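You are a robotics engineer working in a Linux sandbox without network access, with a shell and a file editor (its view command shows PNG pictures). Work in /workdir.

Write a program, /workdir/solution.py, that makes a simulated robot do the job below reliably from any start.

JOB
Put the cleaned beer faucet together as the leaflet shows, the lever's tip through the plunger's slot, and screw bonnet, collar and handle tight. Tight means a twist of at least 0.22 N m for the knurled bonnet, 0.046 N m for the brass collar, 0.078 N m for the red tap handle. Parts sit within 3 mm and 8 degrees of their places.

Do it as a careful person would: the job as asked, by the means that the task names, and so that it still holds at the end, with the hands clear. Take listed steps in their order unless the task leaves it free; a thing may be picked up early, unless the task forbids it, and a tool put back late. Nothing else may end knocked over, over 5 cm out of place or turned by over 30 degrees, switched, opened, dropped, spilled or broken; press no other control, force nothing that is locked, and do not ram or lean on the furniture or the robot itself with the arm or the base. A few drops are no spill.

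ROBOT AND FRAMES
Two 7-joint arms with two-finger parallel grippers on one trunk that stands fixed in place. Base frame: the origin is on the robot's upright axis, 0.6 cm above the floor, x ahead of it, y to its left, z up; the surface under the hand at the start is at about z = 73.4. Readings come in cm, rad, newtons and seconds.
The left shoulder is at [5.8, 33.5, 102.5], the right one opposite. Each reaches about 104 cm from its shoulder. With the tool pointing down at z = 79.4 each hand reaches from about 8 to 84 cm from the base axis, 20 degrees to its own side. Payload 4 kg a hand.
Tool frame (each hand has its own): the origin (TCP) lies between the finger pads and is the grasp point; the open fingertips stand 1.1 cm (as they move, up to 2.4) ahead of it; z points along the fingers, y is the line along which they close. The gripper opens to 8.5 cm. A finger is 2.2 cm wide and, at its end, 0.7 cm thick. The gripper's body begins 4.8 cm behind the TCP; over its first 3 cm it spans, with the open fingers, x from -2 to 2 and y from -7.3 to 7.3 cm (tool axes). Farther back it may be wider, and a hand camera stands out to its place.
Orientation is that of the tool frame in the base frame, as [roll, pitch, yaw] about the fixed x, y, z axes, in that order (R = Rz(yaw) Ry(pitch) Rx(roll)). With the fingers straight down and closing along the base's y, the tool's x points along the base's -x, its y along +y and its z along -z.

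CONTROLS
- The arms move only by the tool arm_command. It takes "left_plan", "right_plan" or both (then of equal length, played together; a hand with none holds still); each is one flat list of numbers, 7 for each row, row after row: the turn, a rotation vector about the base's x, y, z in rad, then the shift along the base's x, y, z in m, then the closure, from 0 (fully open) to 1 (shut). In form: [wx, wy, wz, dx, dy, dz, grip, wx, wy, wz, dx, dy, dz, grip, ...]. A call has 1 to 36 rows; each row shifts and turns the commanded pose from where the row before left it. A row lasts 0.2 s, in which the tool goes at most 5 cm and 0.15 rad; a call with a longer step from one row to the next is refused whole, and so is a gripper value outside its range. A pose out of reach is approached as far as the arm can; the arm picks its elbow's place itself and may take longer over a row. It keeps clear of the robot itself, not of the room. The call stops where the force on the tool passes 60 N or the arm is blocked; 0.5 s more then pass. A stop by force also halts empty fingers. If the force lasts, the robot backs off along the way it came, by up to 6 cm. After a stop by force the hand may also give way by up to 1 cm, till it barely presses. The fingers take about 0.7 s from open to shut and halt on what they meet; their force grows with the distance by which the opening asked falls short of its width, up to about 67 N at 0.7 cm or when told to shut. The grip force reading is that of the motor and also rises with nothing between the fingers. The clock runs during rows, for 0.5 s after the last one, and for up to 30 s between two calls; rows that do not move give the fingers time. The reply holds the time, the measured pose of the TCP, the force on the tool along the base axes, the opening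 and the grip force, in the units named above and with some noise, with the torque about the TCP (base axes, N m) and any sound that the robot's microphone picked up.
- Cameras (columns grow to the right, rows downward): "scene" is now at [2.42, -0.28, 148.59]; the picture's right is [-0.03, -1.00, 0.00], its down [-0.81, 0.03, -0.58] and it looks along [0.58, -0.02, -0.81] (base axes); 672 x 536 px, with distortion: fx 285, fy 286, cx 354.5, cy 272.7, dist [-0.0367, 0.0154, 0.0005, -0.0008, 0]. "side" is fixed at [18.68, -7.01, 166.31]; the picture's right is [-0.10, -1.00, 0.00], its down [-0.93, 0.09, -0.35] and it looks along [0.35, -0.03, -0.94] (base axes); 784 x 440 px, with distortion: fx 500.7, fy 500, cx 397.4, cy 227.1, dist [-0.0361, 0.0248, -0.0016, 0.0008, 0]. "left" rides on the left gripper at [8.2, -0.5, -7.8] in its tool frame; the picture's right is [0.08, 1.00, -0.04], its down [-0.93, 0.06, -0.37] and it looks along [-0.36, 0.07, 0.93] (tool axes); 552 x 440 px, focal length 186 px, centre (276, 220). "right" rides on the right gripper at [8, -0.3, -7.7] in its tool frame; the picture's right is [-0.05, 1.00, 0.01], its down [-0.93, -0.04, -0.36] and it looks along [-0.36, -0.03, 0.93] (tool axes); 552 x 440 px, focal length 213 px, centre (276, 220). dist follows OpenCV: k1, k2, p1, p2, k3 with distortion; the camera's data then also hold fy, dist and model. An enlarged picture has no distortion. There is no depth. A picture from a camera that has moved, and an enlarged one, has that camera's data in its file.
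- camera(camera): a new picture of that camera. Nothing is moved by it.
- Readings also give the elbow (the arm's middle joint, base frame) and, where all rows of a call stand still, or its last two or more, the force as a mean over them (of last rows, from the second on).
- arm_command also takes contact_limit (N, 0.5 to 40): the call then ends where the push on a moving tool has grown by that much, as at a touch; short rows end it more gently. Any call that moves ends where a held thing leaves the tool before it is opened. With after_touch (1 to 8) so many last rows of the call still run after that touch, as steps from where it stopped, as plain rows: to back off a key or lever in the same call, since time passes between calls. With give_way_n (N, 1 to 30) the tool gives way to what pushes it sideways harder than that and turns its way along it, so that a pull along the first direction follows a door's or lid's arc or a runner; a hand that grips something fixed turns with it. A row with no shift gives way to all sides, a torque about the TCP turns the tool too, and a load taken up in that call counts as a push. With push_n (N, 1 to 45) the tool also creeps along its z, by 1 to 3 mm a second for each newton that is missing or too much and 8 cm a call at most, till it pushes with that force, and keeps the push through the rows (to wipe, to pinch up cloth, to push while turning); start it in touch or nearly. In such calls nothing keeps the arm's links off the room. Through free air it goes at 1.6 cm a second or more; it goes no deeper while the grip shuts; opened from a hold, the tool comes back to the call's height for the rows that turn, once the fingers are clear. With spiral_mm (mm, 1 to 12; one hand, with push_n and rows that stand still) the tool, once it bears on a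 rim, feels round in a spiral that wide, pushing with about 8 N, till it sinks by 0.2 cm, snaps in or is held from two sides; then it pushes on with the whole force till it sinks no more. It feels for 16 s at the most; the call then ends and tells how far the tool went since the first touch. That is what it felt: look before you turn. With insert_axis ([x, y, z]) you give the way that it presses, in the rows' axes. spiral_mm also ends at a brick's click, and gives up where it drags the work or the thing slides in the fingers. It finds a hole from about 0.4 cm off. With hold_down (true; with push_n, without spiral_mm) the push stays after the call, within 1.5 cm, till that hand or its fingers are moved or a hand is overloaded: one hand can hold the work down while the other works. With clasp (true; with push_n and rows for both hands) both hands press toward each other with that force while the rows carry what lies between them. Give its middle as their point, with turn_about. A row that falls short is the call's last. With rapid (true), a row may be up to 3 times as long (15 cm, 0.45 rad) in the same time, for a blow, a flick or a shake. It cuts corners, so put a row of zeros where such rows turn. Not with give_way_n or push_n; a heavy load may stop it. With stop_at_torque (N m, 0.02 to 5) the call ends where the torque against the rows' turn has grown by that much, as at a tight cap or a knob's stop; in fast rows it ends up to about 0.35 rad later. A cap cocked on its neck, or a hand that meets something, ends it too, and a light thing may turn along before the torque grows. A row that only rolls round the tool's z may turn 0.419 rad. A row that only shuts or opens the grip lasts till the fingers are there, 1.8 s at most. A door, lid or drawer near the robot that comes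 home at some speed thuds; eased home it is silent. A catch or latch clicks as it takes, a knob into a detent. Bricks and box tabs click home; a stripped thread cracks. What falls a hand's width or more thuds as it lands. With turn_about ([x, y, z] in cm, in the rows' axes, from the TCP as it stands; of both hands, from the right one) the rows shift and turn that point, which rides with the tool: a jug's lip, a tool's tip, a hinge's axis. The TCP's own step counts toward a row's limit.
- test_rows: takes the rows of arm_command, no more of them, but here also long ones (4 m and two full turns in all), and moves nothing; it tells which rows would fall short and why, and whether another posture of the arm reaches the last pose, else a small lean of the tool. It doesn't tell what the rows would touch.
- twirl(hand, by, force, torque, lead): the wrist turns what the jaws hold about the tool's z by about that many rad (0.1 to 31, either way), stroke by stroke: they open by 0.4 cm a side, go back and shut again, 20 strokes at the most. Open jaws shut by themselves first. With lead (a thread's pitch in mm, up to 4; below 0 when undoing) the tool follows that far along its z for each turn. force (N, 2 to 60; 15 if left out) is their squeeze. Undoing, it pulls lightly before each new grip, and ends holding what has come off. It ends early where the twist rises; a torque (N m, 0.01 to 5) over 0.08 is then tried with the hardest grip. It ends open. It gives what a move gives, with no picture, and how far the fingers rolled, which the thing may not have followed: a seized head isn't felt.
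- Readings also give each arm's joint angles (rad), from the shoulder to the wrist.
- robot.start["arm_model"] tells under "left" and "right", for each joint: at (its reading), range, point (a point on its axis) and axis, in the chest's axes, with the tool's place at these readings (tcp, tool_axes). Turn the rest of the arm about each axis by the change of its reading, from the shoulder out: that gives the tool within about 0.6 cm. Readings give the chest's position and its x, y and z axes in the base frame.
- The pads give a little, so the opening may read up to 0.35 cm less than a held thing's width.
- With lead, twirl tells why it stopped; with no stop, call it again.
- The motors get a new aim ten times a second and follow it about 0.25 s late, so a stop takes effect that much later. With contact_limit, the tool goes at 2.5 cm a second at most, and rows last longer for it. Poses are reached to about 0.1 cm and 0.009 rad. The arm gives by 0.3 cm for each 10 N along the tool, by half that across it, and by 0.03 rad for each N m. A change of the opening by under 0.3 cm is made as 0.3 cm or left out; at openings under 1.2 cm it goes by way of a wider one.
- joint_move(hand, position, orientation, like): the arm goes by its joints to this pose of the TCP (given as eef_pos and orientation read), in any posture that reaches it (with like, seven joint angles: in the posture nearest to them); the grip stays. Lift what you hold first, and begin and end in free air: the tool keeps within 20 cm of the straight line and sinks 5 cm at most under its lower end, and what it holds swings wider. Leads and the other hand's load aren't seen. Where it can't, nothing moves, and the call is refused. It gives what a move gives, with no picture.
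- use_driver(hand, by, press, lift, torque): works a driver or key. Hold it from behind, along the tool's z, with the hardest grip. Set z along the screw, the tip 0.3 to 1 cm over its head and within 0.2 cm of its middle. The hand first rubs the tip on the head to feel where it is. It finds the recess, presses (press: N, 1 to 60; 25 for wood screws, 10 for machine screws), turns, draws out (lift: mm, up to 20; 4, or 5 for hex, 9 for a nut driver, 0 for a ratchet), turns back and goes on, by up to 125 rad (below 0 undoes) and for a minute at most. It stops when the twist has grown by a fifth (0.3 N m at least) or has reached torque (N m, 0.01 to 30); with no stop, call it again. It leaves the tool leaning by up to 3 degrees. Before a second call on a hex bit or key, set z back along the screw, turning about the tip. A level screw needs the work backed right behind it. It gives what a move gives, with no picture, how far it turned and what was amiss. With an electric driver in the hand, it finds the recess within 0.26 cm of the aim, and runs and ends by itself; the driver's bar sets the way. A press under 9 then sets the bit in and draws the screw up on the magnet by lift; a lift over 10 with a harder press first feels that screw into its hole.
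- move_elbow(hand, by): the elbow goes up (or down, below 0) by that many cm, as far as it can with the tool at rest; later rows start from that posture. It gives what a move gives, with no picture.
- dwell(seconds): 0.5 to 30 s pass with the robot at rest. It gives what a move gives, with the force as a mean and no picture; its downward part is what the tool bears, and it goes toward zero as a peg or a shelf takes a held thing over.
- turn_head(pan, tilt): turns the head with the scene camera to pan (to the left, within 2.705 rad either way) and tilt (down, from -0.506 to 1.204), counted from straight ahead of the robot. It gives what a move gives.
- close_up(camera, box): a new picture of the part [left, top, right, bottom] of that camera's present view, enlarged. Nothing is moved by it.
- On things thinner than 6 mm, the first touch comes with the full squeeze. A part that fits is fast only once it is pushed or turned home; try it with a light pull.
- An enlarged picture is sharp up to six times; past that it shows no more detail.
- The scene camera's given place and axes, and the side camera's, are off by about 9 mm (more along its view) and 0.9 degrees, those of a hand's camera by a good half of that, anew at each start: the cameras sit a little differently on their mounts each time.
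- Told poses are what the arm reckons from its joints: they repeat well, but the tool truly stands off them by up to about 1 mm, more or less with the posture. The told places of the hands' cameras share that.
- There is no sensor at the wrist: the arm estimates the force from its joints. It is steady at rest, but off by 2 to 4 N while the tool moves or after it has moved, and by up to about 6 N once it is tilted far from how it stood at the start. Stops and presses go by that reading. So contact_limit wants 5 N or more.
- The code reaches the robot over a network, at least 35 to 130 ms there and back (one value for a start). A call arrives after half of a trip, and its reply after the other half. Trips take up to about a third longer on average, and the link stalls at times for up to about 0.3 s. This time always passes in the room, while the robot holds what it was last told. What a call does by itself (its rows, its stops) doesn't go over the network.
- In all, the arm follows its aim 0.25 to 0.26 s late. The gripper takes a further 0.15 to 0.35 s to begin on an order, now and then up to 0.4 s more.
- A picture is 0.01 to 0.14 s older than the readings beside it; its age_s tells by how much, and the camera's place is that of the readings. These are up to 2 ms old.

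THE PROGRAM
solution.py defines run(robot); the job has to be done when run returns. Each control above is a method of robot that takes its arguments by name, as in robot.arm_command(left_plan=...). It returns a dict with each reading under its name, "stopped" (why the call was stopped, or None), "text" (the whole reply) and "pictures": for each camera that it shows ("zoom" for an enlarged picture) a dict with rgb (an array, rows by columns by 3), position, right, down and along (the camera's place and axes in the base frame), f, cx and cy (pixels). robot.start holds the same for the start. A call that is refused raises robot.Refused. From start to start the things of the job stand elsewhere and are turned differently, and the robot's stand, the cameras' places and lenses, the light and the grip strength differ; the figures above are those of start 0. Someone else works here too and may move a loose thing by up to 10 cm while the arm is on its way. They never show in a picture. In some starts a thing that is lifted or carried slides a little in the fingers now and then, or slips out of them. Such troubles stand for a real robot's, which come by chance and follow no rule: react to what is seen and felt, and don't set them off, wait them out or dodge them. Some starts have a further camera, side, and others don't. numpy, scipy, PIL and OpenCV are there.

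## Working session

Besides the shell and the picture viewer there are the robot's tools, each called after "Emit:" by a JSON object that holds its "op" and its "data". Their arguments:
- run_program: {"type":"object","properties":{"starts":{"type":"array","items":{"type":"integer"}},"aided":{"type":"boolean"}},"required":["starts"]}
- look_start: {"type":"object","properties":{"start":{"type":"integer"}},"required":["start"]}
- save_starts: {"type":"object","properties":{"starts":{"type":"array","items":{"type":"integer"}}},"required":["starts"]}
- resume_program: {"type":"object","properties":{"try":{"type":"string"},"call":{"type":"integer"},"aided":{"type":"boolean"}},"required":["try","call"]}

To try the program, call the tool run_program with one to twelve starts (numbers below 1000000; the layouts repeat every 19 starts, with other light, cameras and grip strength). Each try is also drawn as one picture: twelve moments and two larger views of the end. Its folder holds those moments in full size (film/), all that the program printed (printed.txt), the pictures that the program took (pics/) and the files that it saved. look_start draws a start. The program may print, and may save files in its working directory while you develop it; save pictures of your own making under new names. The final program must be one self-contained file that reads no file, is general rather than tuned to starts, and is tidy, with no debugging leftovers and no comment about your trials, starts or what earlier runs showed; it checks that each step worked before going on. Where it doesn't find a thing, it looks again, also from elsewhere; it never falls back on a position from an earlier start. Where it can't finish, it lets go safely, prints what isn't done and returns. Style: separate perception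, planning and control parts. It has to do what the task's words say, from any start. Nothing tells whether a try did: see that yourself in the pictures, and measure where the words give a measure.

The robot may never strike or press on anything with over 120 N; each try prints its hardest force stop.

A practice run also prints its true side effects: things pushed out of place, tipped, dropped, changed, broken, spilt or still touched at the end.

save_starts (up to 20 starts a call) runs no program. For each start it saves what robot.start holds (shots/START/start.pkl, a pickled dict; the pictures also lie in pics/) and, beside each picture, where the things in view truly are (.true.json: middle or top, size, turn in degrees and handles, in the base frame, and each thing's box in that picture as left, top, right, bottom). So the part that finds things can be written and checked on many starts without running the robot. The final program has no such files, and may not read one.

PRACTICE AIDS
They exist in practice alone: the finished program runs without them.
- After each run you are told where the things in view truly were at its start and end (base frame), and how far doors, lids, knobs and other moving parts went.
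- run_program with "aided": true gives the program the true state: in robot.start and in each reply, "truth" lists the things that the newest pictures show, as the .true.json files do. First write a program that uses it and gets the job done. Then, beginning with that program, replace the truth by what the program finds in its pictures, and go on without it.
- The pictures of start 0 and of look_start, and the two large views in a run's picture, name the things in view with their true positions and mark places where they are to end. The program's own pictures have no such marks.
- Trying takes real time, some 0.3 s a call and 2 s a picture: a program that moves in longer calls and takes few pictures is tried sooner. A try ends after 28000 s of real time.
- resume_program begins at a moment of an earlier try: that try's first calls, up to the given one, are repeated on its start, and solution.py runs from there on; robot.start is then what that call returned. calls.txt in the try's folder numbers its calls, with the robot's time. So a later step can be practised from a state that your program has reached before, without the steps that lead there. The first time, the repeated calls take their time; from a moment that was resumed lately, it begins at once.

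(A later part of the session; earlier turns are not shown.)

```bash
cd /workdir && cat src/g_bench.py src/h_plan.py
```

```text
# ======================================================================================
# Perception: the things on the table
# ======================================================================================

def best_of(bodies):
    return max(filter(None, bodies), key=lambda body: body.support, default=None)


def spot(solids, views, height, scale=1.0, growth=0.0, cell=0.55, turns=yaws(40), reach=(24, 32, 0)):
    """The best placing of a thing that stands at a known height anywhere in the views."""
    found = []
    for view in views:
        middle = view.on_level(view.size / 2, height)
        guesses = [Body(solids, middle, axes, scale) for axes in turns]
        found += search(guesses, [view], cell, reach, Z * np.pi / 20, growth)
    return best_of(found)


def measure_faucet(rough, views):
    """Place and size of the faucet, from hand pictures taken some way apart."""
    guesses = [rough.moved(growth=more) for more in (-0.03, 0, 0.03)]
    found = search(guesses, views, 0.25, (4, 4, 2.5), 0.05 * Z, 0.012, count=2)[0]
    return fit(found, views, 0.3, 0.02 * Z, 0.02)


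def changes(earlier, later, height):
    """The places at which two sets of the same views differ, the plainest first."""
    found, places = [], []
    for before, after in zip(earlier, later):
        difference = after.tone - before.tone * np.median(after.tone / before.tone, axis=(0, 1))
        difference = cv2.GaussianBlur(difference, (0, 0), 1.5) - cv2.GaussianBlur(difference, (0, 0), 12)
        energy = cv2.GaussianBlur((difference ** 2).sum(axis=2), (0, 0), 5)
        peaks = (energy == ndimage.maximum_filter(energy, 21)) & (energy > 6 * np.median(energy))
        found += zip(energy[peaks], after.on_level(np.argwhere(peaks)[:, ::-1], height))
    for _, place in sorted(found, key=lambda change: -change[0]):
        if all(length(place - other) > 4 for other in places):
            places.append(place)
    return places


def lying(part):
    """The axes of a part that lies on its side, and the height of its foot."""
    profile = part.solids[0].profile
    sides = ConvexHull(np.vstack([profile, profile * [-1, 1]])).equations
    out, up, offset = max(sides[sides[:, 0] > 0.9], key=lambda side: side[1] * part.height / 2 + side[2])
    return turn(Y * np.arctan2(out, -up)), -offset


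def postures(part):
    """The ways in which a part can rest on flat ground: for each, its turns and the foot's height."""
    axes, height = lying(part)
    if part is not PLUNGER:
        yield [np.eye(3)], 0
    if part not in WASHERS:
        yield [spin @ axes for spin in yaws(24)], height
    if part is BONNET:
        yield [UPSIDE_DOWN], part.height


class Bench:
    """What is known of the things on the table."""

    FOUND, SURE = 0.37, 0.55  # shares of an outline that have to lie on edges

    def __init__(self, faucet):
        self.faucet, self.scale = faucet, faucet.scale
        self.table = faucet.at(-Z * FAUCET_HEIGHT)[2]
        self.stands = {}     # the board, the plunger's rest and the leaflet
        self.parts = {}      # where each part was last, unless it is in a hand
        self.fitted = set()  # the parts that were seen in their seats

    def goal(self, part, along, spin=np.eye(3)):
        """A part on its way into the faucet."""
        axes = self.faucet.axes @ part.axes @ spin
        return Body(part.solids, self.faucet.position + axes[:, 2] * along * self.scale, axes, self.scale)

    def along(self, part, body):
        return self.goal(part, 0).local(body.position)[2]

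    def engages(self, part, body):
        """Whether the part, placed so, is in the faucet or on its stem."""
        foot = self.goal(part, 0).local(body.position)
        return length(foot[:2]) < 0.7 and part.seat - 1.2 < foot[2] < part.mouth - 0.1

    def bodies(self, but=None):
        return [self.faucet, *(body for key, body in {**self.stands, **self.parts}.items() if key != but)]

    def ceiling(self):
        """A height that clears the faucet and all its parts."""
        return max(body.skin[:, 2].max() for body in self.bodies(but="leaflet")) + 1.5

    def ground(self, points):
        """The height of the table, or of the plate that lies on it, at each of the points."""
        heights = np.full(np.shape(points)[:-1], self.table)
        for stand in filter(None, (self.faucet, self.stands.get("rest"), self.stands.get("board"))):
            corner = stand.solids[0].corners.max(axis=0)
            heights = np.where((abs(stand.local(points)) < corner)[..., :2].all(axis=-1),
                               stand.at(corner)[2], heights)
        return heights

    # ---- stands

    def find_stands(self, views, wide_view):
        board = spot(LOADED_BOARD, views, self.table, self.scale, cell=0.7)
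        rest = spot(LOADED_REST, views, self.table, self.scale, cell=0.4)
        if rest.support < self.SURE:
            rest = best_of([rest, spot(REST, views, self.table, self.scale, cell=0.4)])
        facing = [axes for axes in yaws(40) if axes[0, 1] > 0.7]
        leaflet = spot(LEAFLET, [wide_view], self.table, 1.0, 0.04, 1.6, facing, (36, 48, 0))
        for name, solids, body in (("board", BOARD, board), ("rest", REST, rest), ("leaflet", LEAFLET, leaflet)):
            show(name, body)  # DEV
            if body.support > self.FOUND:
                self.stands[name] = Body(solids, body.position, body.axes, body.scale)

    def follow_board(self, view):
        """Fit the board anew; tells whether it is still about where it was."""
        board = search([self.stands["board"]], [view], 0.25, (1.2, 1.2, 0), 0.05 * Z, count=1,
                       screens=self.bodies(but="board"))[0]
        show("board", board)  # DEV
        if board.support > self.FOUND:
            self.stands["board"] = board
        return board.support > self.FOUND

    def follow_faucet(self, views):
        """Fit the faucet anew, so that the errors of this arm's posture drop out."""
        faucet = fit(self.faucet, views, 0.2, 0.01 * Z, screens=self.bodies()[1:], spreads=WIDE)
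        show("faucet", faucet)  # DEV
        if faucet.support > self.FOUND:
            for part in self.fitted:
                self.parts[part] = self.parts[part].seen_from(self.faucet).riding(faucet)
            self.faucet = faucet

    # ---- loose parts

    def _likeliest(self, part, candidates, view):
        """The candidate that best has both the part's outline and its colour, if any does."""
        others = self.bodies(but=part)
        for body in candidates:
            colours = view.colours(body, others)
            likeness = np.mean(part.looks(*colours.T)) if len(colours) else 0
            body.detail = body.support, likeness, np.median(colours, axis=0) if len(colours) else 0  # DEV
            body.support *= min(1, likeness / 0.5)
        for body in sorted(candidates, key=lambda body: -body.support)[:2]: show(part.name, body)  # DEV
        return best_of(body for body in candidates if body.support > self.FOUND)

    def _around(self, part, guess, view, reach):
        upright = abs(guess.axis[2]) > 0.9
        return search([guess], [view], 0.16, (reach, reach, 0), Z * (0 if upright else 0.25), count=3,
                      screens=self.bodies(but=part))

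    def track(self, part, view, reach):
        """The part, if it is within `reach` of where it was and rests in much the same way."""
        found = self._around(part, self.parts[part], view, reach)
        propped = fit(found[0], [view], 0.3, 0.1 * (X + Y), screens=self.bodies(but=part), spreads=WIDE)
        propped.support -= 0.08
        return self._likeliest(part, [*found, propped], view)

    def find(self, part, view, near, reach):
        """The part, if it rests in any way within `reach` of the given point."""
        found, stand = [], self.stands.get(part.stand)
        for holder in part.holders if stand else ():
            for spin in yaws(2 if part is PLUNGER else 1):
                guess = Body(part.solids, stand.at(spin @ holder), stand.axes @ spin @ part.axes, self.scale)
                if view.shows(view.project(guess.middle)):
                    found += self._around(part, guess, view, 0.4)
        for body in found:
            body.support *= 1.2
        for turns, height in postures(part):
            foot = level(near) + Z * (self.ground(near) + height * self.scale)
            guesses = [Body(part.solids, foot - level(axes @ part.solids[0].middle) * self.scale, axes, self.scale)
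                       for axes in turns]
            found += search(guesses, [view], 0.2, (reach, reach, 0), Z * (len(turns) > 1) * np.pi / 12,
                            count=6, screens=self.bodies(but=part), ground=self.ground)
        taken = [body.middle for other, body in self.parts.items() if other is not part]
        found = [body for body in found if all(length(body.middle - middle) > 1 for middle in taken)]
        return self._likeliest(part, found, view)

    def follow_parts(self, wanted, view):
        """Check on a part and its neighbours, any of which may have been moved."""
        near, board = self.parts[wanted].middle, self.stands.get("board")
        if board and length(level(board.position - near)) < 9 and not self.follow_board(view):
            raise Setback("the board isn't where it was")
        for part, last in self.parts.items():
            if part not in self.fitted and length(level(last.middle - near)) < 7:
                found = self.track(part, view, 1.2)
                if not found or found.support < self.SURE:
                    found = best_of([found, self.find(part, view, last.middle, 11)])
                if not found and part is wanted:
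                    raise Setback(f"the {part.name} isn't where it was")
                self.parts[part] = found or last

    def pinpoint(self, part, view):
        """Place the part from a close picture."""
        found = self.track(part, view, 0.8)
        if not found:
            raise Setback(f"the {part.name} isn't where it was")
        self.parts[part] = slot_turned(found, view) if part is PLUNGER and not self.engages(part, found) else found

    # ---- parts on the faucet

    def stem_top(self, views):
        """The top of the lever, which may lean in the neck."""
        upright = Body(STEM, self.faucet.at(Z * BALL_MIDDLE), self.faucet.axes, self.scale)
        screens = self.bodies(but=LEVER)
        leaning = [upright.moved(spin=spin) for spin in grid(0.04, (0.2, 0.2, 0))]
        likeliest = max(leaning, key=lambda stem: sum(match(stem, np.zeros((1, 3)), view, 0.1) for view in views))
        stem, other = (fit(guess, views, 0.015, 0.03, screens=screens) for guess in (upright, likeliest))
        show("stem", stem); show("stem", other)  # DEV
        return (other if other.support > stem.support + 0.1 else stem).at(Z * (STEM_TOP - BALL_MIDDLE))

    def review(self, part, view):
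        """Look for the part on the faucet; gives how far along its way in it sits, or None."""
        self.follow_faucet([view])
        last, screens = self.parts[part], self.bodies(but=part)
        spin = turn(Z * heading(last.seen_from(self.goal(part, 0)).axes[:, 0]))
        alongs = np.arange((part.tight or part.seat) - 0.2, part.mouth, 0.05)
        origin = self.goal(part, part.seat, spin)
        scores = match(origin, np.outer(alongs - part.seat, origin.axis) * self.scale, view, 0.08)
        peaks = np.argsort(np.where(scores == ndimage.maximum_filter(scores, 7), -scores, 1))[:3]
        guesses = [self.goal(part, along, spin) for along in (*alongs[peaks], part.seat, part.tight or part.seat)]
        body = self._likeliest(part, [fit(guess, [view], 0.04, 0.02, screens=screens) for guess in guesses], view)
        self.fitted.discard(part)
        if not body:
            return None
        self.parts[part], along = body, self.along(part, body)
        slot_upright = part is not PLUNGER or abs(body.axes[2, 1]) < 0.13
        if along < part.seat + part.leeway and slot_upright:
            self.fitted.add(part)
        return along


def in_hand(part, held, view):
    """How the part lies in the fingers now; it may have slid or swung between the pads."""
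    view = view.from_tool()
    pivot = held.at(Z * part.hold)
    swung = [Body(held.solids, pivot + turn(Y * angle) @ (held.position - pivot),
                  turn(Y * angle) @ held.axes, held.scale) for angle in np.linspace(-0.6, 0.6, 13)]
    slid = search(swung, [view], 0.1, (1.2, 0, 1.8), 0.1 * Y, count=2)
    nudged = slide([held], [view], 0.04, (0.25, 0, 0.25), None)
    same, *others = (fit(body, [view], (0.06, 0.04, 0.06), (0.01, 0.02, 0.01), spreads=WIDE)
                     for body in (held, *nudged, *slid))
    other = best_of(others)
    show("held was", held); show("held same", same); show("held other", other)  # DEV
    found = other if other.support > same.support + 0.06 else same
    return slot_turned(found, view) if part is PLUNGER else found


def slot_turned(plunger, view):
    """The plunger, rolled to where its slot breaks the even sheen along the shank."""
    def tones(start, end):
        points = [[(SHANK_RADIUS * np.cos(angle), SHANK_RADIUS * np.sin(angle), z) for angle in angles]
                  for z in np.linspace(start, end, 12)]
        return view.sample(view.tone, view.project(plunger.at(points)))

    angles = heading(plunger.local(view.eye)) + np.linspace(-1.25, 1.25, 72)
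    within = tones(SLOT_START + 0.1, SLOT_END - 0.1)
    beside = tones(SLOT_START - 0.4, SLOT_START - 0.1), tones(SLOT_END + 0.1, SLOT_END + 0.4)
    oddness = np.minimum(*(np.linalg.norm(within - side.mean(axis=0), axis=2) for side in beside))
    oddness = np.log(oddness.mean(axis=0) + 4 * view.grain)
    rolls = np.radians(np.arange(-90, 90, 2))
    gaps = abs(SHANK_RADIUS * np.sin(angles - rolls[:, None])) < SLOT_WIDTH / 2
    likeness = np.corrcoef(oddness, gaps)[0, 1:]
    roll = rolls[likeness.argmax()]
    note("roll", np.degrees(roll), likeness.max())  # DEV
    return plunger.moved(spin=plunger.axis * roll) if abs(roll) > 0.08 else plunger


# ======================================================================================
# Planning
# ======================================================================================

UPPER_ARM, FOREARM, WRIST_TO_TCP, REACH = 42.1, 31.4, 30.95, 72.3
SPARE = 1.0  # how much wider than a part the jaws open
LIFT = 4.2   # how far the hand rises to be clear of a part, or of its holder


def carrier(held, body):
    """The pose of the hand that brings a held body to the given place."""
    axes = body.axes @ held.axes.T
    return pose(body.position - axes @ held.position, axes)


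def wrist(arm, hand):
    return hand.position - WRIST_TO_TCP * hand.axis - arm.shoulder


def within_reach(arm, hand):
    """The pose, leaned outward as far as the arm needs to get there."""
    for _ in range(60):
        if length(wrist(arm, hand)) < REACH + 0.3:
            break
        hand = hand.moved(spin=0.015 * unit(np.cross(hand.axis, hand.position - arm.shoulder)))
    return hand


def strain(arm, hand):
    """How awkward a pose is for the arm; infinite if its joints can't do it."""
    way = wrist(arm, hand)
    span = length(way)
    if not 32 < span < REACH:
        return np.inf
    way = way / span
    dip = np.arccos((span ** 2 + FOREARM ** 2 - UPPER_ARM ** 2) / (2 * span * FOREARM))
    forearm = (way * np.cos(dip) - unit(Z - way * way[2]) * np.sin(dip)) @ hand.axes
    bend, roll = np.arccos(forearm[2]), arm.sign * heading(-forearm) % (2 * np.pi)
    elbow = span * way - FOREARM * hand.axes @ forearm
    if not (0.45 < bend < 1.95 and 0.4 < roll < 5.2 and elbow @ unit(level(way)) > 4):
        return np.inf
    return 2 * np.arccos(min(-hand.axis[2], 1)) + 0.04 * (roll - 2) ** 2 + 0.08 * max(span - 69, 0)


class Surroundings:
    """The things that a hand has to keep clear of."""

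    def __init__(self, bench, but=None):
        self.bodies, self.table = bench.bodies(but), bench.table
        skins = [skin for body in self.bodies for skin in body.skins]
        self.points = np.vstack(skins)
        self.firsts = np.cumsum([0] + [len(skin) for skin in skins[:-1]])

    def crowding(self, hand, opening):
        """How cramped a pose is; infinite if the hand would touch something."""
        solids = gripper(round(opening, 1))
        fingers, bulk = pads(round(opening, 1)) + solids[2:4], solids[4:] + [HAND_CAMERA]
        if min(hand.at(solid.corners)[:, 2].min() for solid in bulk) < self.table + 0.8:
            return np.inf
        points = hand.local(self.points)
        gaps = np.ones(len(points))
        for group, margin in ((fingers, 0.9), (bulk, 3.0)):
            for solid in group:
                near = ((points - solid.middle) ** 2).sum(axis=1) < (solid.radius + margin) ** 2
                gaps[near] = np.minimum(gaps[near], solid.gaps(points[near]) / margin)
        gaps = np.minimum.reduceat(gaps, self.firsts)
        return np.inf if gaps.min() < 0.04 else float(np.sum((1 - gaps) ** 2))

    def blindness(self, hand, point):
        """A cost for a pose from above which the hand's camera can't see the point."""
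        eye = hand.at(HAND_CAMERA.corners.max(axis=0) * [0.85, 0, 1]) + 3 * Z
        return 0.7 * any(body.hides(point[None], eye)[0] for body in self.bodies)


def grasp(part, body, spin, pitch):
    """The hand's pose with the pads closed across the part's axis, pitched about the closing line."""
    axes = body.axes @ spin @ pitch @ DOWN
    beyond = part.depth * body.scale - fingertip_reach(part.width * body.scale)
    return pose(body.at(Z * part.hold) + axes[:, 2] * beyond, axes)


def fingertips(part, scale):
    return np.vstack([pad.corners for pad in pads(round(part.width * scale, 1))])


def grasps(part, body, floor):
    """The ways to take a part where it rests, with the fingertips above the floor."""
    if part is PLUNGER:
        spins, pitches = yaws(90), np.arange(-110, -69, 10)
    elif body.axis[2] > 0.9:
        spins, pitches = yaws(24), np.arange(-24, 25, 4)
    elif body.axis[2] < -0.9:
        spins, pitches = yaws(24), (-135, 135)
    else:
        spins, pitches = [turn(Z * heading(body.axes[2])) @ spin for spin in yaws(2)], np.arange(-90, 91, 5)
    for pitch in turn(np.outer(np.radians(pitches), Y)):
        for spin in spins:
            hand = grasp(part, body, spin, pitch)
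            if hand.axis[2] < -0.6:
                tips = hand.at(fingertips(part, body.scale))
                lowest = tips[tips[:, 2] < tips[:, 2].min() + 0.08]
                rise = max(floor + 0.12 - lowest[:, 2].min(), 0)
                yield hand.moved(Z * rise + level(body.at(Z * part.hold) - lowest.mean(axis=0)) * (rise > 0.15))


def release_point(part, held):
    """How far in a part is carried; one with fingertips beyond its foot slides the last bit."""
    return part.seat + max(0.08 - held.local(fingertips(part, held.scale))[:, 2].min(), 0)


def seats(part, held, bench):
    """The places on the faucet that a held part can be put in."""
    return [bench.goal(part, release_point(part, held), spin) for spin in yaws(2 if part.keyed else 24)]


def seats_askew(part, held, bench):
    """Places on the faucet from which a keyed part can be taken again with a better grip."""
    spins = [spin for spin in yaws(24) if part is LEVER or abs(spin[0, 0]) > 0.45]
    return [bench.goal(part, release_point(part, held), spin) for spin in spins]


def free_spot(bench, part):
    """The point of the table before the faucet that is farthest from all other things."""
    points = bench.faucet.at(-Z * FAUCET_HEIGHT) - 5 * X + grid(2, (4, 16, 0))
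    gaps = [np.linalg.norm(level(points - body.middle), axis=1) - body.extent
            for body in bench.bodies(but=part) if body.solids is not LEAFLET]
    return points[np.min(gaps, axis=0).argmax()]


def standing_room(part, held, bench):
    """Places on the table where a part can stand."""
    foot = free_spot(bench, part)
    return [Body(part.solids, foot, spin, bench.scale) for spin in yaws(24) if not part.keyed]


def lying_room(part, held, bench):
    """Places on the table where a part can lie so that a hand gets at either end."""
    axes, height = lying(part)
    middle = free_spot(bench, part) + Z * height * bench.scale
    across = [turn(Z * side * np.pi / 2) @ axes for side in (-1, 1) if part not in WASHERS]
    return [Body(part.solids, middle - level(axes[:, 2]) * part.height / 2, axes @ spin, bench.scale)
            for axes in across for spin in yaws(24)]


ON_FAUCET, ON_TABLE = (seats, seats_askew), (standing_room, lying_room)


def best_place(arm, part, held, places, surroundings, bound=np.inf):
    """The cost and the place at which a held part is most easily let go of, if under the bound."""
    options = []
    for place in places:
        hand = carrier(held, place)
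        cost = strain(arm, hand)
        if cost < bound:
            back = place.axis * (part.mouth + part.stand_off - part.seat) * place.scale
            options.append((max(cost, strain(arm, pose(hand.position + back, hand.axes))), place, hand))
    best = bound, None
    for cost, place, hand in sorted(options, key=lambda option: option[0]):
        if cost >= best[0]:
            break
        cost += surroundings.crowding(hand.moved(0.5 * place.axis), part.width * place.scale + SPARE) / 4
        if cost < best[0]:
            best = cost, place
    return best


def plan_placing(arm, part, held, bench, kinds):
    """The best place for a held part, of the first kind that the arm can get to; or None."""
    surroundings = Surroundings(bench, but=part)
    places = (best_place(arm, part, held, kind(part, held, bench), surroundings)[1] for kind in kinds)
    return next(filter(None, places), None)


def plan_pick(arms, part, bench, failed):
    """The arm and the grasp that best take a part to the faucet, or else to a handier place.

    Grasps from the same side as one of the failed ones count as worse.
    """
    body, surroundings = bench.parts[part], Surroundings(bench, but=part)
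    options = [(max(strain(arm, hand), strain(arm, pose(hand.position + LIFT * Z, hand.axes)))
                + 0.4 * sum(hand.axes[:, 0] @ other.axes[:, 0] > 0.8 for other in failed), arm, hand)
               for hand in grasps(part, body, bench.ground(body.at(Z * part.hold))) for arm in arms]
    for kind in (*ON_FAUCET, *ON_TABLE):
        best = np.inf, None, None
        for cost, arm, hand in sorted(options, key=lambda option: option[0]):
            if cost >= best[0]:
                break
            cost += surroundings.crowding(hand, part.width * bench.scale + SPARE)
            if cost < best[0]:
                cost += surroundings.blindness(hand, body.at(Z * part.hold))
                held = body.seen_from(hand)
                more, place = best_place(arm, part, held, kind(part, held, bench), surroundings, best[0] - cost)
                if place:
                    best = cost + more, arm, hand
        if best[1]:
            note("plan", part.name, kind.__name__, best[0], best[1].side, best[1]._split(best[2], 2.7))  # DEV
            return best[1:]
    raise Setback(f"there is no way to take the {part.name}")


def plan_twirl(arms, part, bench):
    """The arm, and its turn about the stem, with which a part is best screwed down."""
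    def cost(option):
        arm, spin = option
        hand = grasp(part, bench.goal(part, part.seat + 1), spin, np.eye(3))
        return strain(arm, hand) + 0.005 * length(hand.position - arm.position)

    best = min(((arm, spin) for arm in arms for spin in yaws(24)), key=cost)
    if cost(best) == np.inf:
        raise Setback(f"no hand reaches the {part.name} from above")
    return best


def plan_look(arms, point, bench):
    """The arm and the pose with which a hand hovers over a point; None if there is no room."""
    arm = min(arms, key=lambda arm: length(point - arm.shoulder))
    hand = overhead(arm, pose(point, pointing_down(1.6 * arm.sign)), bench.ceiling())
    return (arm, hand) if Surroundings(bench).crowding(hand, arm.opening) < 1 else None


def overhead(arm, hand, ceiling, load=None):
    """The pose raised until the hand and its load clear the ceiling."""
    points = [solid.corners for solid in (*gripper(round(arm.opening, 1)), HAND_CAMERA)]
    lowest = hand.at(np.vstack(points + ([load.skin] if load else [])))[:, 2].min()
    return within_reach(arm, hand.moved(Z * max(ceiling - lowest, 0)))
```

```bash
cd /workdir && cat src/d_view.py src/e_fit.py src/f_search.py src/k_arm.py
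```

```text
# ======================================================================================
# Perception: pictures and outline fitting
# ======================================================================================

class Mount:
    """How a camera truly sits against its told pose: a shift and a turn in its own axes."""

    SPREAD = np.array([0.5, 0.5, 0.7, 0.01, 0.01, 0.01])

    def __init__(self, error=(0.0,) * 6):
        self.error = np.array(error)


class View:
    """One picture together with its camera."""

    def __init__(self, picture, mount):
        self.rgb, self.mount = np.asarray(picture["rgb"], np.uint8), mount
        self.f, self.centre = picture["f"], np.array([picture["cx"], picture["cy"]]) - 0.5
        self.size = np.array(self.rgb.shape[1::-1])
        self.told_position = np.array(picture["position"], float)
        axes = np.column_stack([picture[name] for name in ("right", "down", "along")])
        self.told_axes = Rotation.from_matrix(axes).as_matrix()
        self.tone = cv2.GaussianBlur(np.sqrt(self.rgb.astype(np.float32) + 10), (0, 0), 0.8)
        steps = np.linalg.norm(self.tone[::3, 2::3] - self.tone[::3, :-2:3], axis=2) / 2
        self.grain = max(float(np.median(steps)), 0.02)
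        self.hand, self.load, self.edge_maps = None, None, {}

    @property
    def screens(self):
        return [body for body in (self.hand, self.load) if body]

    def from_tool(self):
        """The same picture with everything told in the frame of the tool that carries the camera."""
        view = copy.copy(self)
        view.told_position = self.hand.local(self.told_position)
        view.told_axes = self.hand.axes.T @ self.told_axes
        view.hand = Body(self.hand.solids, np.zeros(3))
        return view

    def mounted(self, error):
        view = copy.copy(self)
        view.mount = Mount(error)
        return view

    def pose(self, error=None):
        error = self.mount.error if error is None else error
        return self.told_position + self.told_axes @ error[:3], self.told_axes @ turn(error[3:])

    @property
    def eye(self):
        return self.pose()[0]

    def project(self, points, error=None):
        eye, axes = self.pose(error)
        seen = (points - eye) @ axes
        return self.centre + self.f * seen[..., :2] / np.maximum(seen[..., 2:], 1e-3)

    def ray(self, pixels):
        offsets = (np.asarray(pixels, float) - self.centre) / self.f
        return unit(np.insert(offsets, 2, 1.0, axis=-1) @ self.pose()[1].T)

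    def on_level(self, pixels, height):
        rays, eye = self.ray(pixels), self.eye
        return eye + rays * (height - eye[2]) / rays[..., 2:]

    def shows(self, pixels, margin=3):
        return ((pixels > margin) & (pixels < self.size - 1 - margin)).all(axis=-1)

    def pixel_size(self, point):
        eye, axes = self.pose()
        return max((point - eye) @ axes[:, 2], 1.0) / self.f

    def sample(self, image, pixels):
        return cv2.remap(image, pixels.astype(np.float32), None, cv2.INTER_LINEAR,
                         borderMode=cv2.BORDER_REPLICATE)

    def colours(self, body, screens):
        """The colours seen on a body, against the brightness of what lies round it."""
        points = body.skins[0]
        for screen in (body, *screens, *self.screens):
            points = points[~screen.hides(points, self.eye)]
        pixels = self.project(points)
        pixels = pixels[self.shows(pixels)]
        if len(pixels) < 4:
            return np.zeros((0, 3))
        around = self.sample(self.tone, (3 * pixels - 2 * pixels.mean(axis=0))[None])[0] ** 2
        return self.sample(self.tone, pixels[None])[0] ** 2 / np.percentile(around[:, 1], 70)


class Trace:
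    """A body's outline laid over a view, with the picture's edge strength across each point."""

    def __init__(self, body, view, reach, screens=(), gap=5.0):
        self.body, self.view, self.reach = body, view, reach
        local, tangents = body.outline(view.eye, gap * view.pixel_size(body.position),
                                       [*screens, *view.screens])
        pixels = view.project(body.at(local))
        along = view.project(body.at(local + 0.01 * tangents)) - pixels
        shortening = np.linalg.norm(along, axis=1) * view.pixel_size(body.position) / 0.01
        keep = view.shows(pixels) & (shortening > 0.2)
        self.local, self.pixels, along = local[keep], pixels[keep], unit(along[keep])
        self.normals = along[:, ::-1] * [1, -1]
        self.offsets = np.arange(-reach, reach + 1.0)
        self.strength = np.zeros((len(self.local), len(self.offsets)))
        if len(self.local):
            across = np.arange(-reach - 1, reach + 2.0)[:, None] * self.normals[:, None]
            lines = [view.sample(view.tone, (self.pixels + k * along)[:, None] + across)
                     for k in (-2, -1, 0, 1, 2)]
            mean = np.mean(lines, axis=0)
            slope = np.linalg.norm(mean[:, 2:] - mean[:, :-2], axis=2) / 2
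            stray = np.linalg.norm(lines[4] + lines[3] - lines[1] - lines[0], axis=2)[:, 1:-1] / 6
            self.strength = np.maximum(slope - stray, 0) / view.grain

    def travel(self, body, view):
        """How many pixels each point goes across its edge, were the body and view as given."""
        return ((view.project(body.at(self.local)) - self.pixels) * self.normals).sum(axis=1)

    def nearest_edges(self, spread):
        """For each point, the offset in pixels of the likeliest edge, and a weight for it."""
        s = self.strength
        peaks = (s[:, 1:-1] >= s[:, :-2]) & (s[:, 1:-1] > s[:, 2:]) & (s[:, 1:-1] > 1.5)
        trust = peaks * s[:, 1:-1] ** 2 / (s[:, 1:-1] ** 2 + 16)
        rank = trust * s[:, 1:-1] ** 0.25 * np.exp(-0.5 * (self.offsets[1:-1] / spread) ** 2)
        rows, best = np.arange(len(s)), rank.argmax(axis=1)
        left, middle, right = (s[rows, best + k] for k in range(3))
        fraction = 0.5 * (right - left) / np.maximum(2 * middle - left - right, 1e-6)
        return self.offsets[best + 1] + np.clip(fraction, -0.5, 0.5), trust[rows, best]


NARROW = 6, 4, 2.5, 1.5, 1.5  # how many pixels off an edge may be, from round to round
WIDE = 10, *NARROW


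def adjust(sightings, count, spreads, play, screens=()):
    """Lay outlines on the pictures' edges.

    `sightings(state)` lists (body, view, camera error) for a state of `count` numbers that
    are each expected to lie within about one of zero. Each view may be off by `play` cm.
    Gives the best state and the share of the outlines that then lies on edges.
    """
    first = sightings(np.zeros(count))
    state = np.zeros(count + 2 * len(first))

    def placed(state):
        slips = play * state[count:].reshape(-1, 2)
        return [(body.moved(view.told_axes[:, :2] @ slip), view.mounted(error))
                for (body, view, error), slip in zip(sightings(state[:count]), slips)]

    for spread in spreads:
        traces = [Trace(body, view, int(2 * spread + 2), screens) for body, view in placed(state)]
        offsets, trust = np.hstack([trace.nearest_edges(spread) for trace in traces])
        if len(offsets) < 12:
            return state[:count], 0.0
        slopes = np.column_stack([
            np.concatenate([trace.travel(*pair) for trace, pair in zip(traces, placed(state + nudge))])
            for nudge in 1e-3 * np.eye(len(state))]) / 1e-3
        step = np.zeros(len(state))
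        for width in spread * np.array([1, 0.7, 0.5, 0.4, 0.4, 0.4]):
            weights = 0.1 * trust / (1 + ((offsets - slopes @ step) / width) ** 2) ** 2
            weights *= min(1, 4 / spread ** 2)
            normal = slopes.T @ (slopes * weights[:, None]) + np.eye(len(state))
            step = np.linalg.solve(normal, slopes.T @ (weights * offsets) - state)
        state += step
    return state[:count], float(np.mean(trust * (abs(offsets - slopes @ step) < 1.3)))


def fit(body, views, shift=0.3, spin=0.0, growth=0.0, screens=(), spreads=NARROW, play=0.02):
    """The body moved onto its outline in the views, by about the given shift, spin and growth."""
    def moved(state):
        return body.moved(state[:3] * shift, state[3:6] * spin, state[6] * growth)

    state, support = adjust(lambda state: [(moved(state), view, view.mount.error) for view in views],
                            7, spreads, play, screens)
    found = moved(state)
    found.support = support
    return found


def calibrate(mount, pad_views):
    """Find how a hand camera sits from its pictures of the pads, given as (opening, view)."""
    def sightings(state):
        return [(Body([pad], Y * side * 0.02 * wider), view, mount.error + state[:6] * Mount.SPREAD)
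                for (opening, view), wider in zip(pad_views, state[6:])
                for pad, side in zip(pads(opening), (-1, 1))]

    pad_views = [(opening, view.from_tool()) for opening, view in pad_views]
    for _, view in pad_views:
        view.hand = None
    offsets = grid(0.08, (1.6, 1.6, 2.0))
    scores = sum(match(Body(pads(opening), np.zeros(3)), offsets, view, 0.08) for opening, view in pad_views)
    mount.error[:3] -= offsets[scores.argmax()] @ pad_views[0][1].told_axes
    state, support = adjust(sightings, 6 + len(pad_views), (6, 4, 3, 2, 1.5, 1.5), 0.002)
    mount.error += state[:6] * Mount.SPREAD
    return support


def register(view, seen, known):
    """Correct a camera's mount so that a body it has seen lies where it is known to be."""
    def sightings(state):
        return [(known, view, view.mount.error + 1.6 * state * Mount.SPREAD)]

    eye, axes = view.pose()
    miss = known.position - eye - (seen.position - eye) * known.scale / seen.scale
    swing = 0.6 * np.cross(known.position - eye, miss) / length(known.position - eye) ** 2
    view.mount.error += np.r_[(miss - np.cross(swing, known.position - eye)) @ axes, swing @ axes]
    state, _ = adjust(sightings, 6, NARROW, 0.002)
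    view.mount.error += 1.6 * state * Mount.SPREAD


BEARINGS = 12


def edge_maps(view, shrink):
    """For each edge direction, a reduced picture of where such an edge is near."""
    if shrink not in view.edge_maps:
        if 0 not in view.edge_maps:
            slope = (cv2.Scharr(view.tone, -1, 1, 0) + 1j * cv2.Scharr(view.tone, -1, 0, 1)) / 32
            doubled = (slope ** 2).sum(axis=2)
            doubled /= abs(doubled) + max(16 * view.grain ** 2, 0.03)
            view.edge_maps[0] = [np.float32(np.maximum((doubled * np.exp(-2j * angle)).real, 0) ** 3)
                                 for angle in np.arange(BEARINGS) * np.pi / BEARINGS]
        near = cv2.getStructuringElement(cv2.MORPH_ELLIPSE, (2 * int(0.7 * shrink) + 1,) * 2)
        maps = np.array([cv2.resize(cv2.dilate(cv2.blur(edges, (3, 3)), near), None, fx=1 / shrink,
                                    fy=1 / shrink, interpolation=cv2.INTER_AREA)
                         for edges in view.edge_maps[0]])
        view.edge_maps[shrink] = np.pad(maps - 0.5 * maps.mean(axis=0), ((0, 0), (1, 1), (1, 1)))
    return view.edge_maps[shrink]


def match(body, offsets, view, cell):
    """How well the body's outline lies on the view's edges, for each of the offsets."""
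    points, tangents = body.outline(view.eye, body.extent / 14)
    shrink = max(1, round(cell / view.pixel_size(body.position)))
    maps = edge_maps(view, shrink)
    along = view.project(body.at(points + 0.01 * tangents)) - view.project(body.at(points))
    bearing = np.round(np.arctan2(-along[:, 0], along[:, 1]) * BEARINGS / np.pi).astype(int) % BEARINGS
    eye, axes = view.pose()
    x, y, z = (np.float32(offsets @ axis)[:, None] + np.float32((body.at(points) - eye) @ axis)
               for axis in axes.T)
    zoom, centre = np.float32(view.f / shrink) / np.maximum(z, 1), (view.centre + 0.5) / shrink + 1
    columns = np.clip(x * zoom + np.float32(centre[0]), 0, maps.shape[2] - 1).astype(np.int32)
    rows = np.clip(y * zoom + np.float32(centre[1]), 0, maps.shape[1] - 1).astype(np.int32)
    weights = np.linalg.norm(along, axis=1)
    return maps[bearing, rows, columns] @ np.float32(weights / max(weights.sum(), 1e-6))


def grid(cell, reach):
    """Offsets `cell` apart, up to `reach` either way along x, y and z."""
    steps = [cell * np.arange(-round(r / cell), round(r / cell) + 1) for r in reach]
    return np.stack(np.meshgrid(*steps), axis=-1).reshape(-1, 3)


def best_distinct(bodies, count):
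    kept = []
    for body in sorted(bodies, key=lambda body: -body.support):
        if len(kept) < count and not any(
                length(body.position - other.position) < body.extent / 4
                and length(body.axes - other.axes) < 0.6 for other in kept):
            kept.append(body)
    return kept


def slide(guesses, views, cell, reach, ground, peaks=1):
    """Each guess shifted, by up to `reach` and along the ground, to where it matches the views best."""
    found = []
    for guess in guesses:
        offsets = grid(cell, reach)
        if ground:
            offsets[:, 2] += ground(guess.middle + offsets) - ground(guess.middle)
        scores = np.mean([match(guess, offsets, view, cell) for view in views], axis=0)
        for _ in range(peaks):
            best = scores.argmax()
            if scores[best] > -1:
                found.append(guess.moved(offsets[best]))
                found[-1].support = float(scores[best])
                scores[np.linalg.norm(offsets - offsets[best], axis=1) < guess.extent / 2] = -1
    return found


def search(guesses, views, cell, reach, spin=(0, 0, 0), growth=0.0, count=4, screens=(), ground=None):
    """The best few placings of the guesses, from coarse to fine, each fitted to its outline.

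    `spin` is the turn from one guess to the next, and `growth` how far their size may be off.
    """
    free, spin = np.sign(reach), np.array(spin, float)
    beam = best_distinct(slide(guesses, views, cell, reach, ground, max(3, 5 * count // len(guesses))), 5 * count)
    variants = [body.moved(spin=spin * share, growth=more) for body in beam
                for share in ((-1 / 3, 0, 1 / 3) if spin.any() else (0,)) for more in {-growth, 0, growth}]
    beam = best_distinct(slide(variants, views, cell / 2.5, 1.6 * cell * free, ground), count)
    first = max(cell / 2.5 / views[0].pixel_size(beam[0].position), 2)
    spreads = np.geomspace(first, 1.5, 4)
    return best_distinct([fit(body, views, cell * free, spin / 2, growth / 2, screens, spreads)
                          for body in beam], count)


# ======================================================================================
# Control: the arms and the cameras
# ======================================================================================

def lens_of(picture):
    return picture["f"], np.array([picture["cx"], picture["cy"]]), np.array(np.shape(picture["rgb"])[1::-1])


def zoom_box(lens, seen, span):
    """The part of a camera's view that holds `span` cm round a point given in its axes."""
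    f, centre, size = lens
    middle = centre + f * seen[:2] / seen[2]
    zoom = np.clip(size[1] * seen[2] ** 2 / (2 * span * f * length(seen)), 1.05, 6)
    half = size / zoom / 2
    middle = np.clip(middle, half, size - half)
    return [float(v) for v in (*(middle - half), *(middle + half))]


class Head:
    """The scene camera on the head."""

    def __init__(self, robot):
        self.robot, self.mount, self.picture = robot, Mount(), None

    def turn(self, pan):
        self.robot.turn_head(pan=pan, tilt=0.9)
        self.picture = self.robot.camera(camera="scene")["pictures"]["scene"]

    def look(self, point, span):
        """An enlarged picture that shows at least `span` cm round the point."""
        eye, axes = View(self.picture, Mount()).pose()
        box = zoom_box(lens_of(self.picture), (point - eye) @ axes, span)
        picture = self.robot.close_up(camera="scene", box=box)["pictures"]["zoom"]
        view = View(picture, self.mount)
        keep(None, view, picture)  # DEV
        return view


class Arm:
    """One arm with its gripper and its camera."""

    OPEN = 8.5
    EASY_POSTURE = [-0.6, 0.35, 0.0, 1.65, 0.0, 1.15, 1.55]
    STEP = 0.1  # the arm takes up its aim in steps of this length

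    def __init__(self, robot, side):
        self.robot, self.side = robot, side
        self.sign = 1 if side == "left" else -1
        self.shoulder = np.array(robot.start["chest position"]) + [5.8, 33.5 * self.sign, 0]
        self.mount, self.camera_seats = Mount(), []
        self._read(robot.start)
        self.aim, self.opening = self.pose, min(self.width, self.OPEN)
        picture = robot.start["pictures"].get(side) or robot.camera(camera=side)["pictures"][side]
        self.lens = lens_of(picture)
        self._view(picture)

    # ---- readings

    @property
    def pose(self):
        return pose(self.position, self.axes)

    @property
    def holds(self):
        """Whether something keeps the jaws from closing as far as they were told."""
        return self.width > self.opening + 0.2

    @property
    def parked(self):
        return self.position[1] * self.sign > 56 and self.position[2] > 98

    def _read(self, reply):
        def reading(name):
            return np.array(reply[f"{self.side}_{name}"], float)

        self.position, self.width = reading("eef_pos"), float(reading("width"))
        self.axes = Rotation.from_euler("xyz", reading("orientation")).as_matrix()
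        self.force = reading("mean force" if f"{self.side}_mean force" in reply else "force")
        self.joints = reading("joint angles")

    def _call(self, control, **arguments):
        try:
            reply = control(**arguments)
        except self.robot.Refused as why:
            raise Setback(f"the robot refused: {why}") from None
        self._read(reply)
        trace(self, reply, arguments)  # DEV
        return reply

    # ---- camera

    def _view(self, picture):
        view = View(picture, self.mount)
        self.camera_seats.append(self.axes.T @ np.c_[view.told_axes, view.told_position - self.position])
        seat = np.median(self.camera_seats, axis=0)
        self.camera = pose(seat[:, 3], Rotation.from_matrix(seat[:, :3]).as_matrix())
        hand = carrier(self.camera, pose(view.told_position, view.told_axes))
        view.hand = Body(gripper(round(self.width, 1)), hand.position, hand.axes)
        keep(self, view, picture)  # DEV
        return view

    def look(self, point, span):
        """An enlarged picture that shows at least `span` cm round the point."""
        seen = (self.camera.riding(self).local(point) - self.mount.error[:3]) @ turn(self.mount.error[3:])
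        reply = self.robot.close_up(camera=self.side, box=zoom_box(self.lens, seen, span))
        return self._view(reply["pictures"]["zoom"])

    def look_at(self, body):
        """An enlarged picture of a whole body."""
        eye, sights = self.camera.riding(self).position, body.skin
        middle = unit(unit(sights - eye).min(axis=0) + unit(sights - eye).max(axis=0))
        return self.look(eye + 10 * middle, 0.9 + 10 * np.linalg.norm(unit(sights - eye) - middle, axis=1).max())

    # ---- moves

    def _split(self, hand, roll):
        """An orientation as a lean off the vertical and a yaw, with the wrist rolled about so far."""
        lean = turn_between(-Z, hand.axis)
        about = heading(wrist(self, hand)) + self.sign * roll
        return np.r_[turn_vector(lean), about + wrapped(heading(-(lean.T @ hand.axes)[:, 0]) - about)]

    def _rows(self, stations, step):
        """Rows that lead the aim through the stations, never past the wrist's end stop."""
        rows, start = [], self._split(self.aim, np.pi - self.joints[6])
        for before, after in zip([self.aim, *stations], stations):
            end, axes, way = self._split(after, 2.7), before.axes, after.position - before.position
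            if abs(wrapped(end[3] - start[3])) < 0.2 and length(level(way)) < 8:
                end[3] = start[3] + wrapped(end[3] - start[3])
            swing = length((end - start)[:3]) + abs(end[3] - start[3])
            count = int(np.ceil(max(length(way) / step, swing / 0.14, 1)))
            for between in np.linspace(start, end, count + 1)[1:]:
                following = turn(between[:3]) @ pointing_down(between[3])
                rows.append(np.r_[turn_vector(following @ axes.T), way / count / 100])
                axes = following
            start = end
        return rows

    def play(self, stations=(), step=4.0, rest=1, **options):
        """Go through the stations and stand still for some rows; tells why it stopped early, if so."""
        rows = self._rows(stations, step) + [np.zeros(6)] * rest
        closure = np.clip(1 - self.opening / self.OPEN, 0, 1)
        for first in range(0, len(rows), 36):
            plan = [float(v) for row in rows[first:first + 36] for v in (*row, closure)]
            stopped = self._call(self.robot.arm_command, **{f"{self.side}_plan": plan}, **options)["stopped"]
            if stopped:
                self.aim = self.pose
                return stopped
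        self.aim = stations[-1] if stations else self.aim
        return None

    def go(self, *stations, step=4.0, **options):
        """Go through stations in free air."""
        for route in (stations, stations[-1:]):
            stopped = self.play(route, step, **options)
            if stopped:
                raise Setback(stopped)
            miss = self.aim.seen_from(self)
            if length(miss.position) < 0.3 and length(turn_vector(miss.axes)) < 0.04:
                return
            self.aim = self.pose
        raise Setback(f"the {self.side} hand fell short of its goal")

    def park(self):
        """Go aside, out of the way of the other arm and out of the head's sight, elbow up."""
        aside = pose([40, 58 * self.sign, 100], pointing_down(2.2 * self.sign))
        if abs(self.joints - self.EASY_POSTURE)[[2, 4]].max() < 0.8 and self.joints[1] > 0:
            self.go(aside)
            return
        for station in (None, aside, pose([32, 36 * self.sign, 104], aside.axes)):
            if station:
                self.play([station])
            try:
                self._call(self.robot.joint_move, hand=self.side, position=aside.position.tolist(),
                           orientation=Rotation.from_matrix(aside.axes).as_euler("xyz").tolist(),
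                           like=self.EASY_POSTURE)
                return
            except Setback:
                continue
            finally:
                self.aim = self.pose
        self.go(aside)

    def settle(self, point, target):
        """Bring a point that rides with the tool as close to its target as the arm's steps allow."""
        for _ in range(4):
            miss = target - self.pose.at(point)
            if abs(miss).max() < 0.6 * self.STEP:
                return
            slack = np.clip(self.aim.position - self.position, -0.7 * self.STEP, 0.7 * self.STEP)
            self.aim = pose(self.position + slack, self.aim.axes)
            steps = np.where(abs(miss) < 0.6 * self.STEP, 0, np.round(miss / self.STEP))
            self.go(pose(self.position + self.STEP * steps, self.aim.axes))

    def feel_in(self, direction):
        """Press lightly and feel round until the held part sinks in."""
        self.play(rest=3, push_n=8, spiral_mm=3, insert_axis=[float(v) for v in direction])
        self.aim = self.pose

    def touch_down(self):
        """Feel for the ground with the fingertips and stay just above it."""
        self.play([self.aim.moved(-0.8 * Z)], step=0.1, contact_limit=6)
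        self.go(self.pose.moved(self.STEP * Z))

    def jaws(self, opening):
        self.opening = opening
        self.play(rest=3)

    def twirl(self, by, torque):
        """Screw what lies between the jaws; gives how far they rolled and whether the torque was met."""
        reply = self._call(self.robot.twirl, hand=self.side, by=by, force=15, torque=torque,
                           lead=float(np.copysign(1.5, by)))
        self.aim, self.opening = self.pose, self.width
        return abs(reply.get("fingers rolled", 0)), "torque asked" in (reply["stopped"] or "")
```

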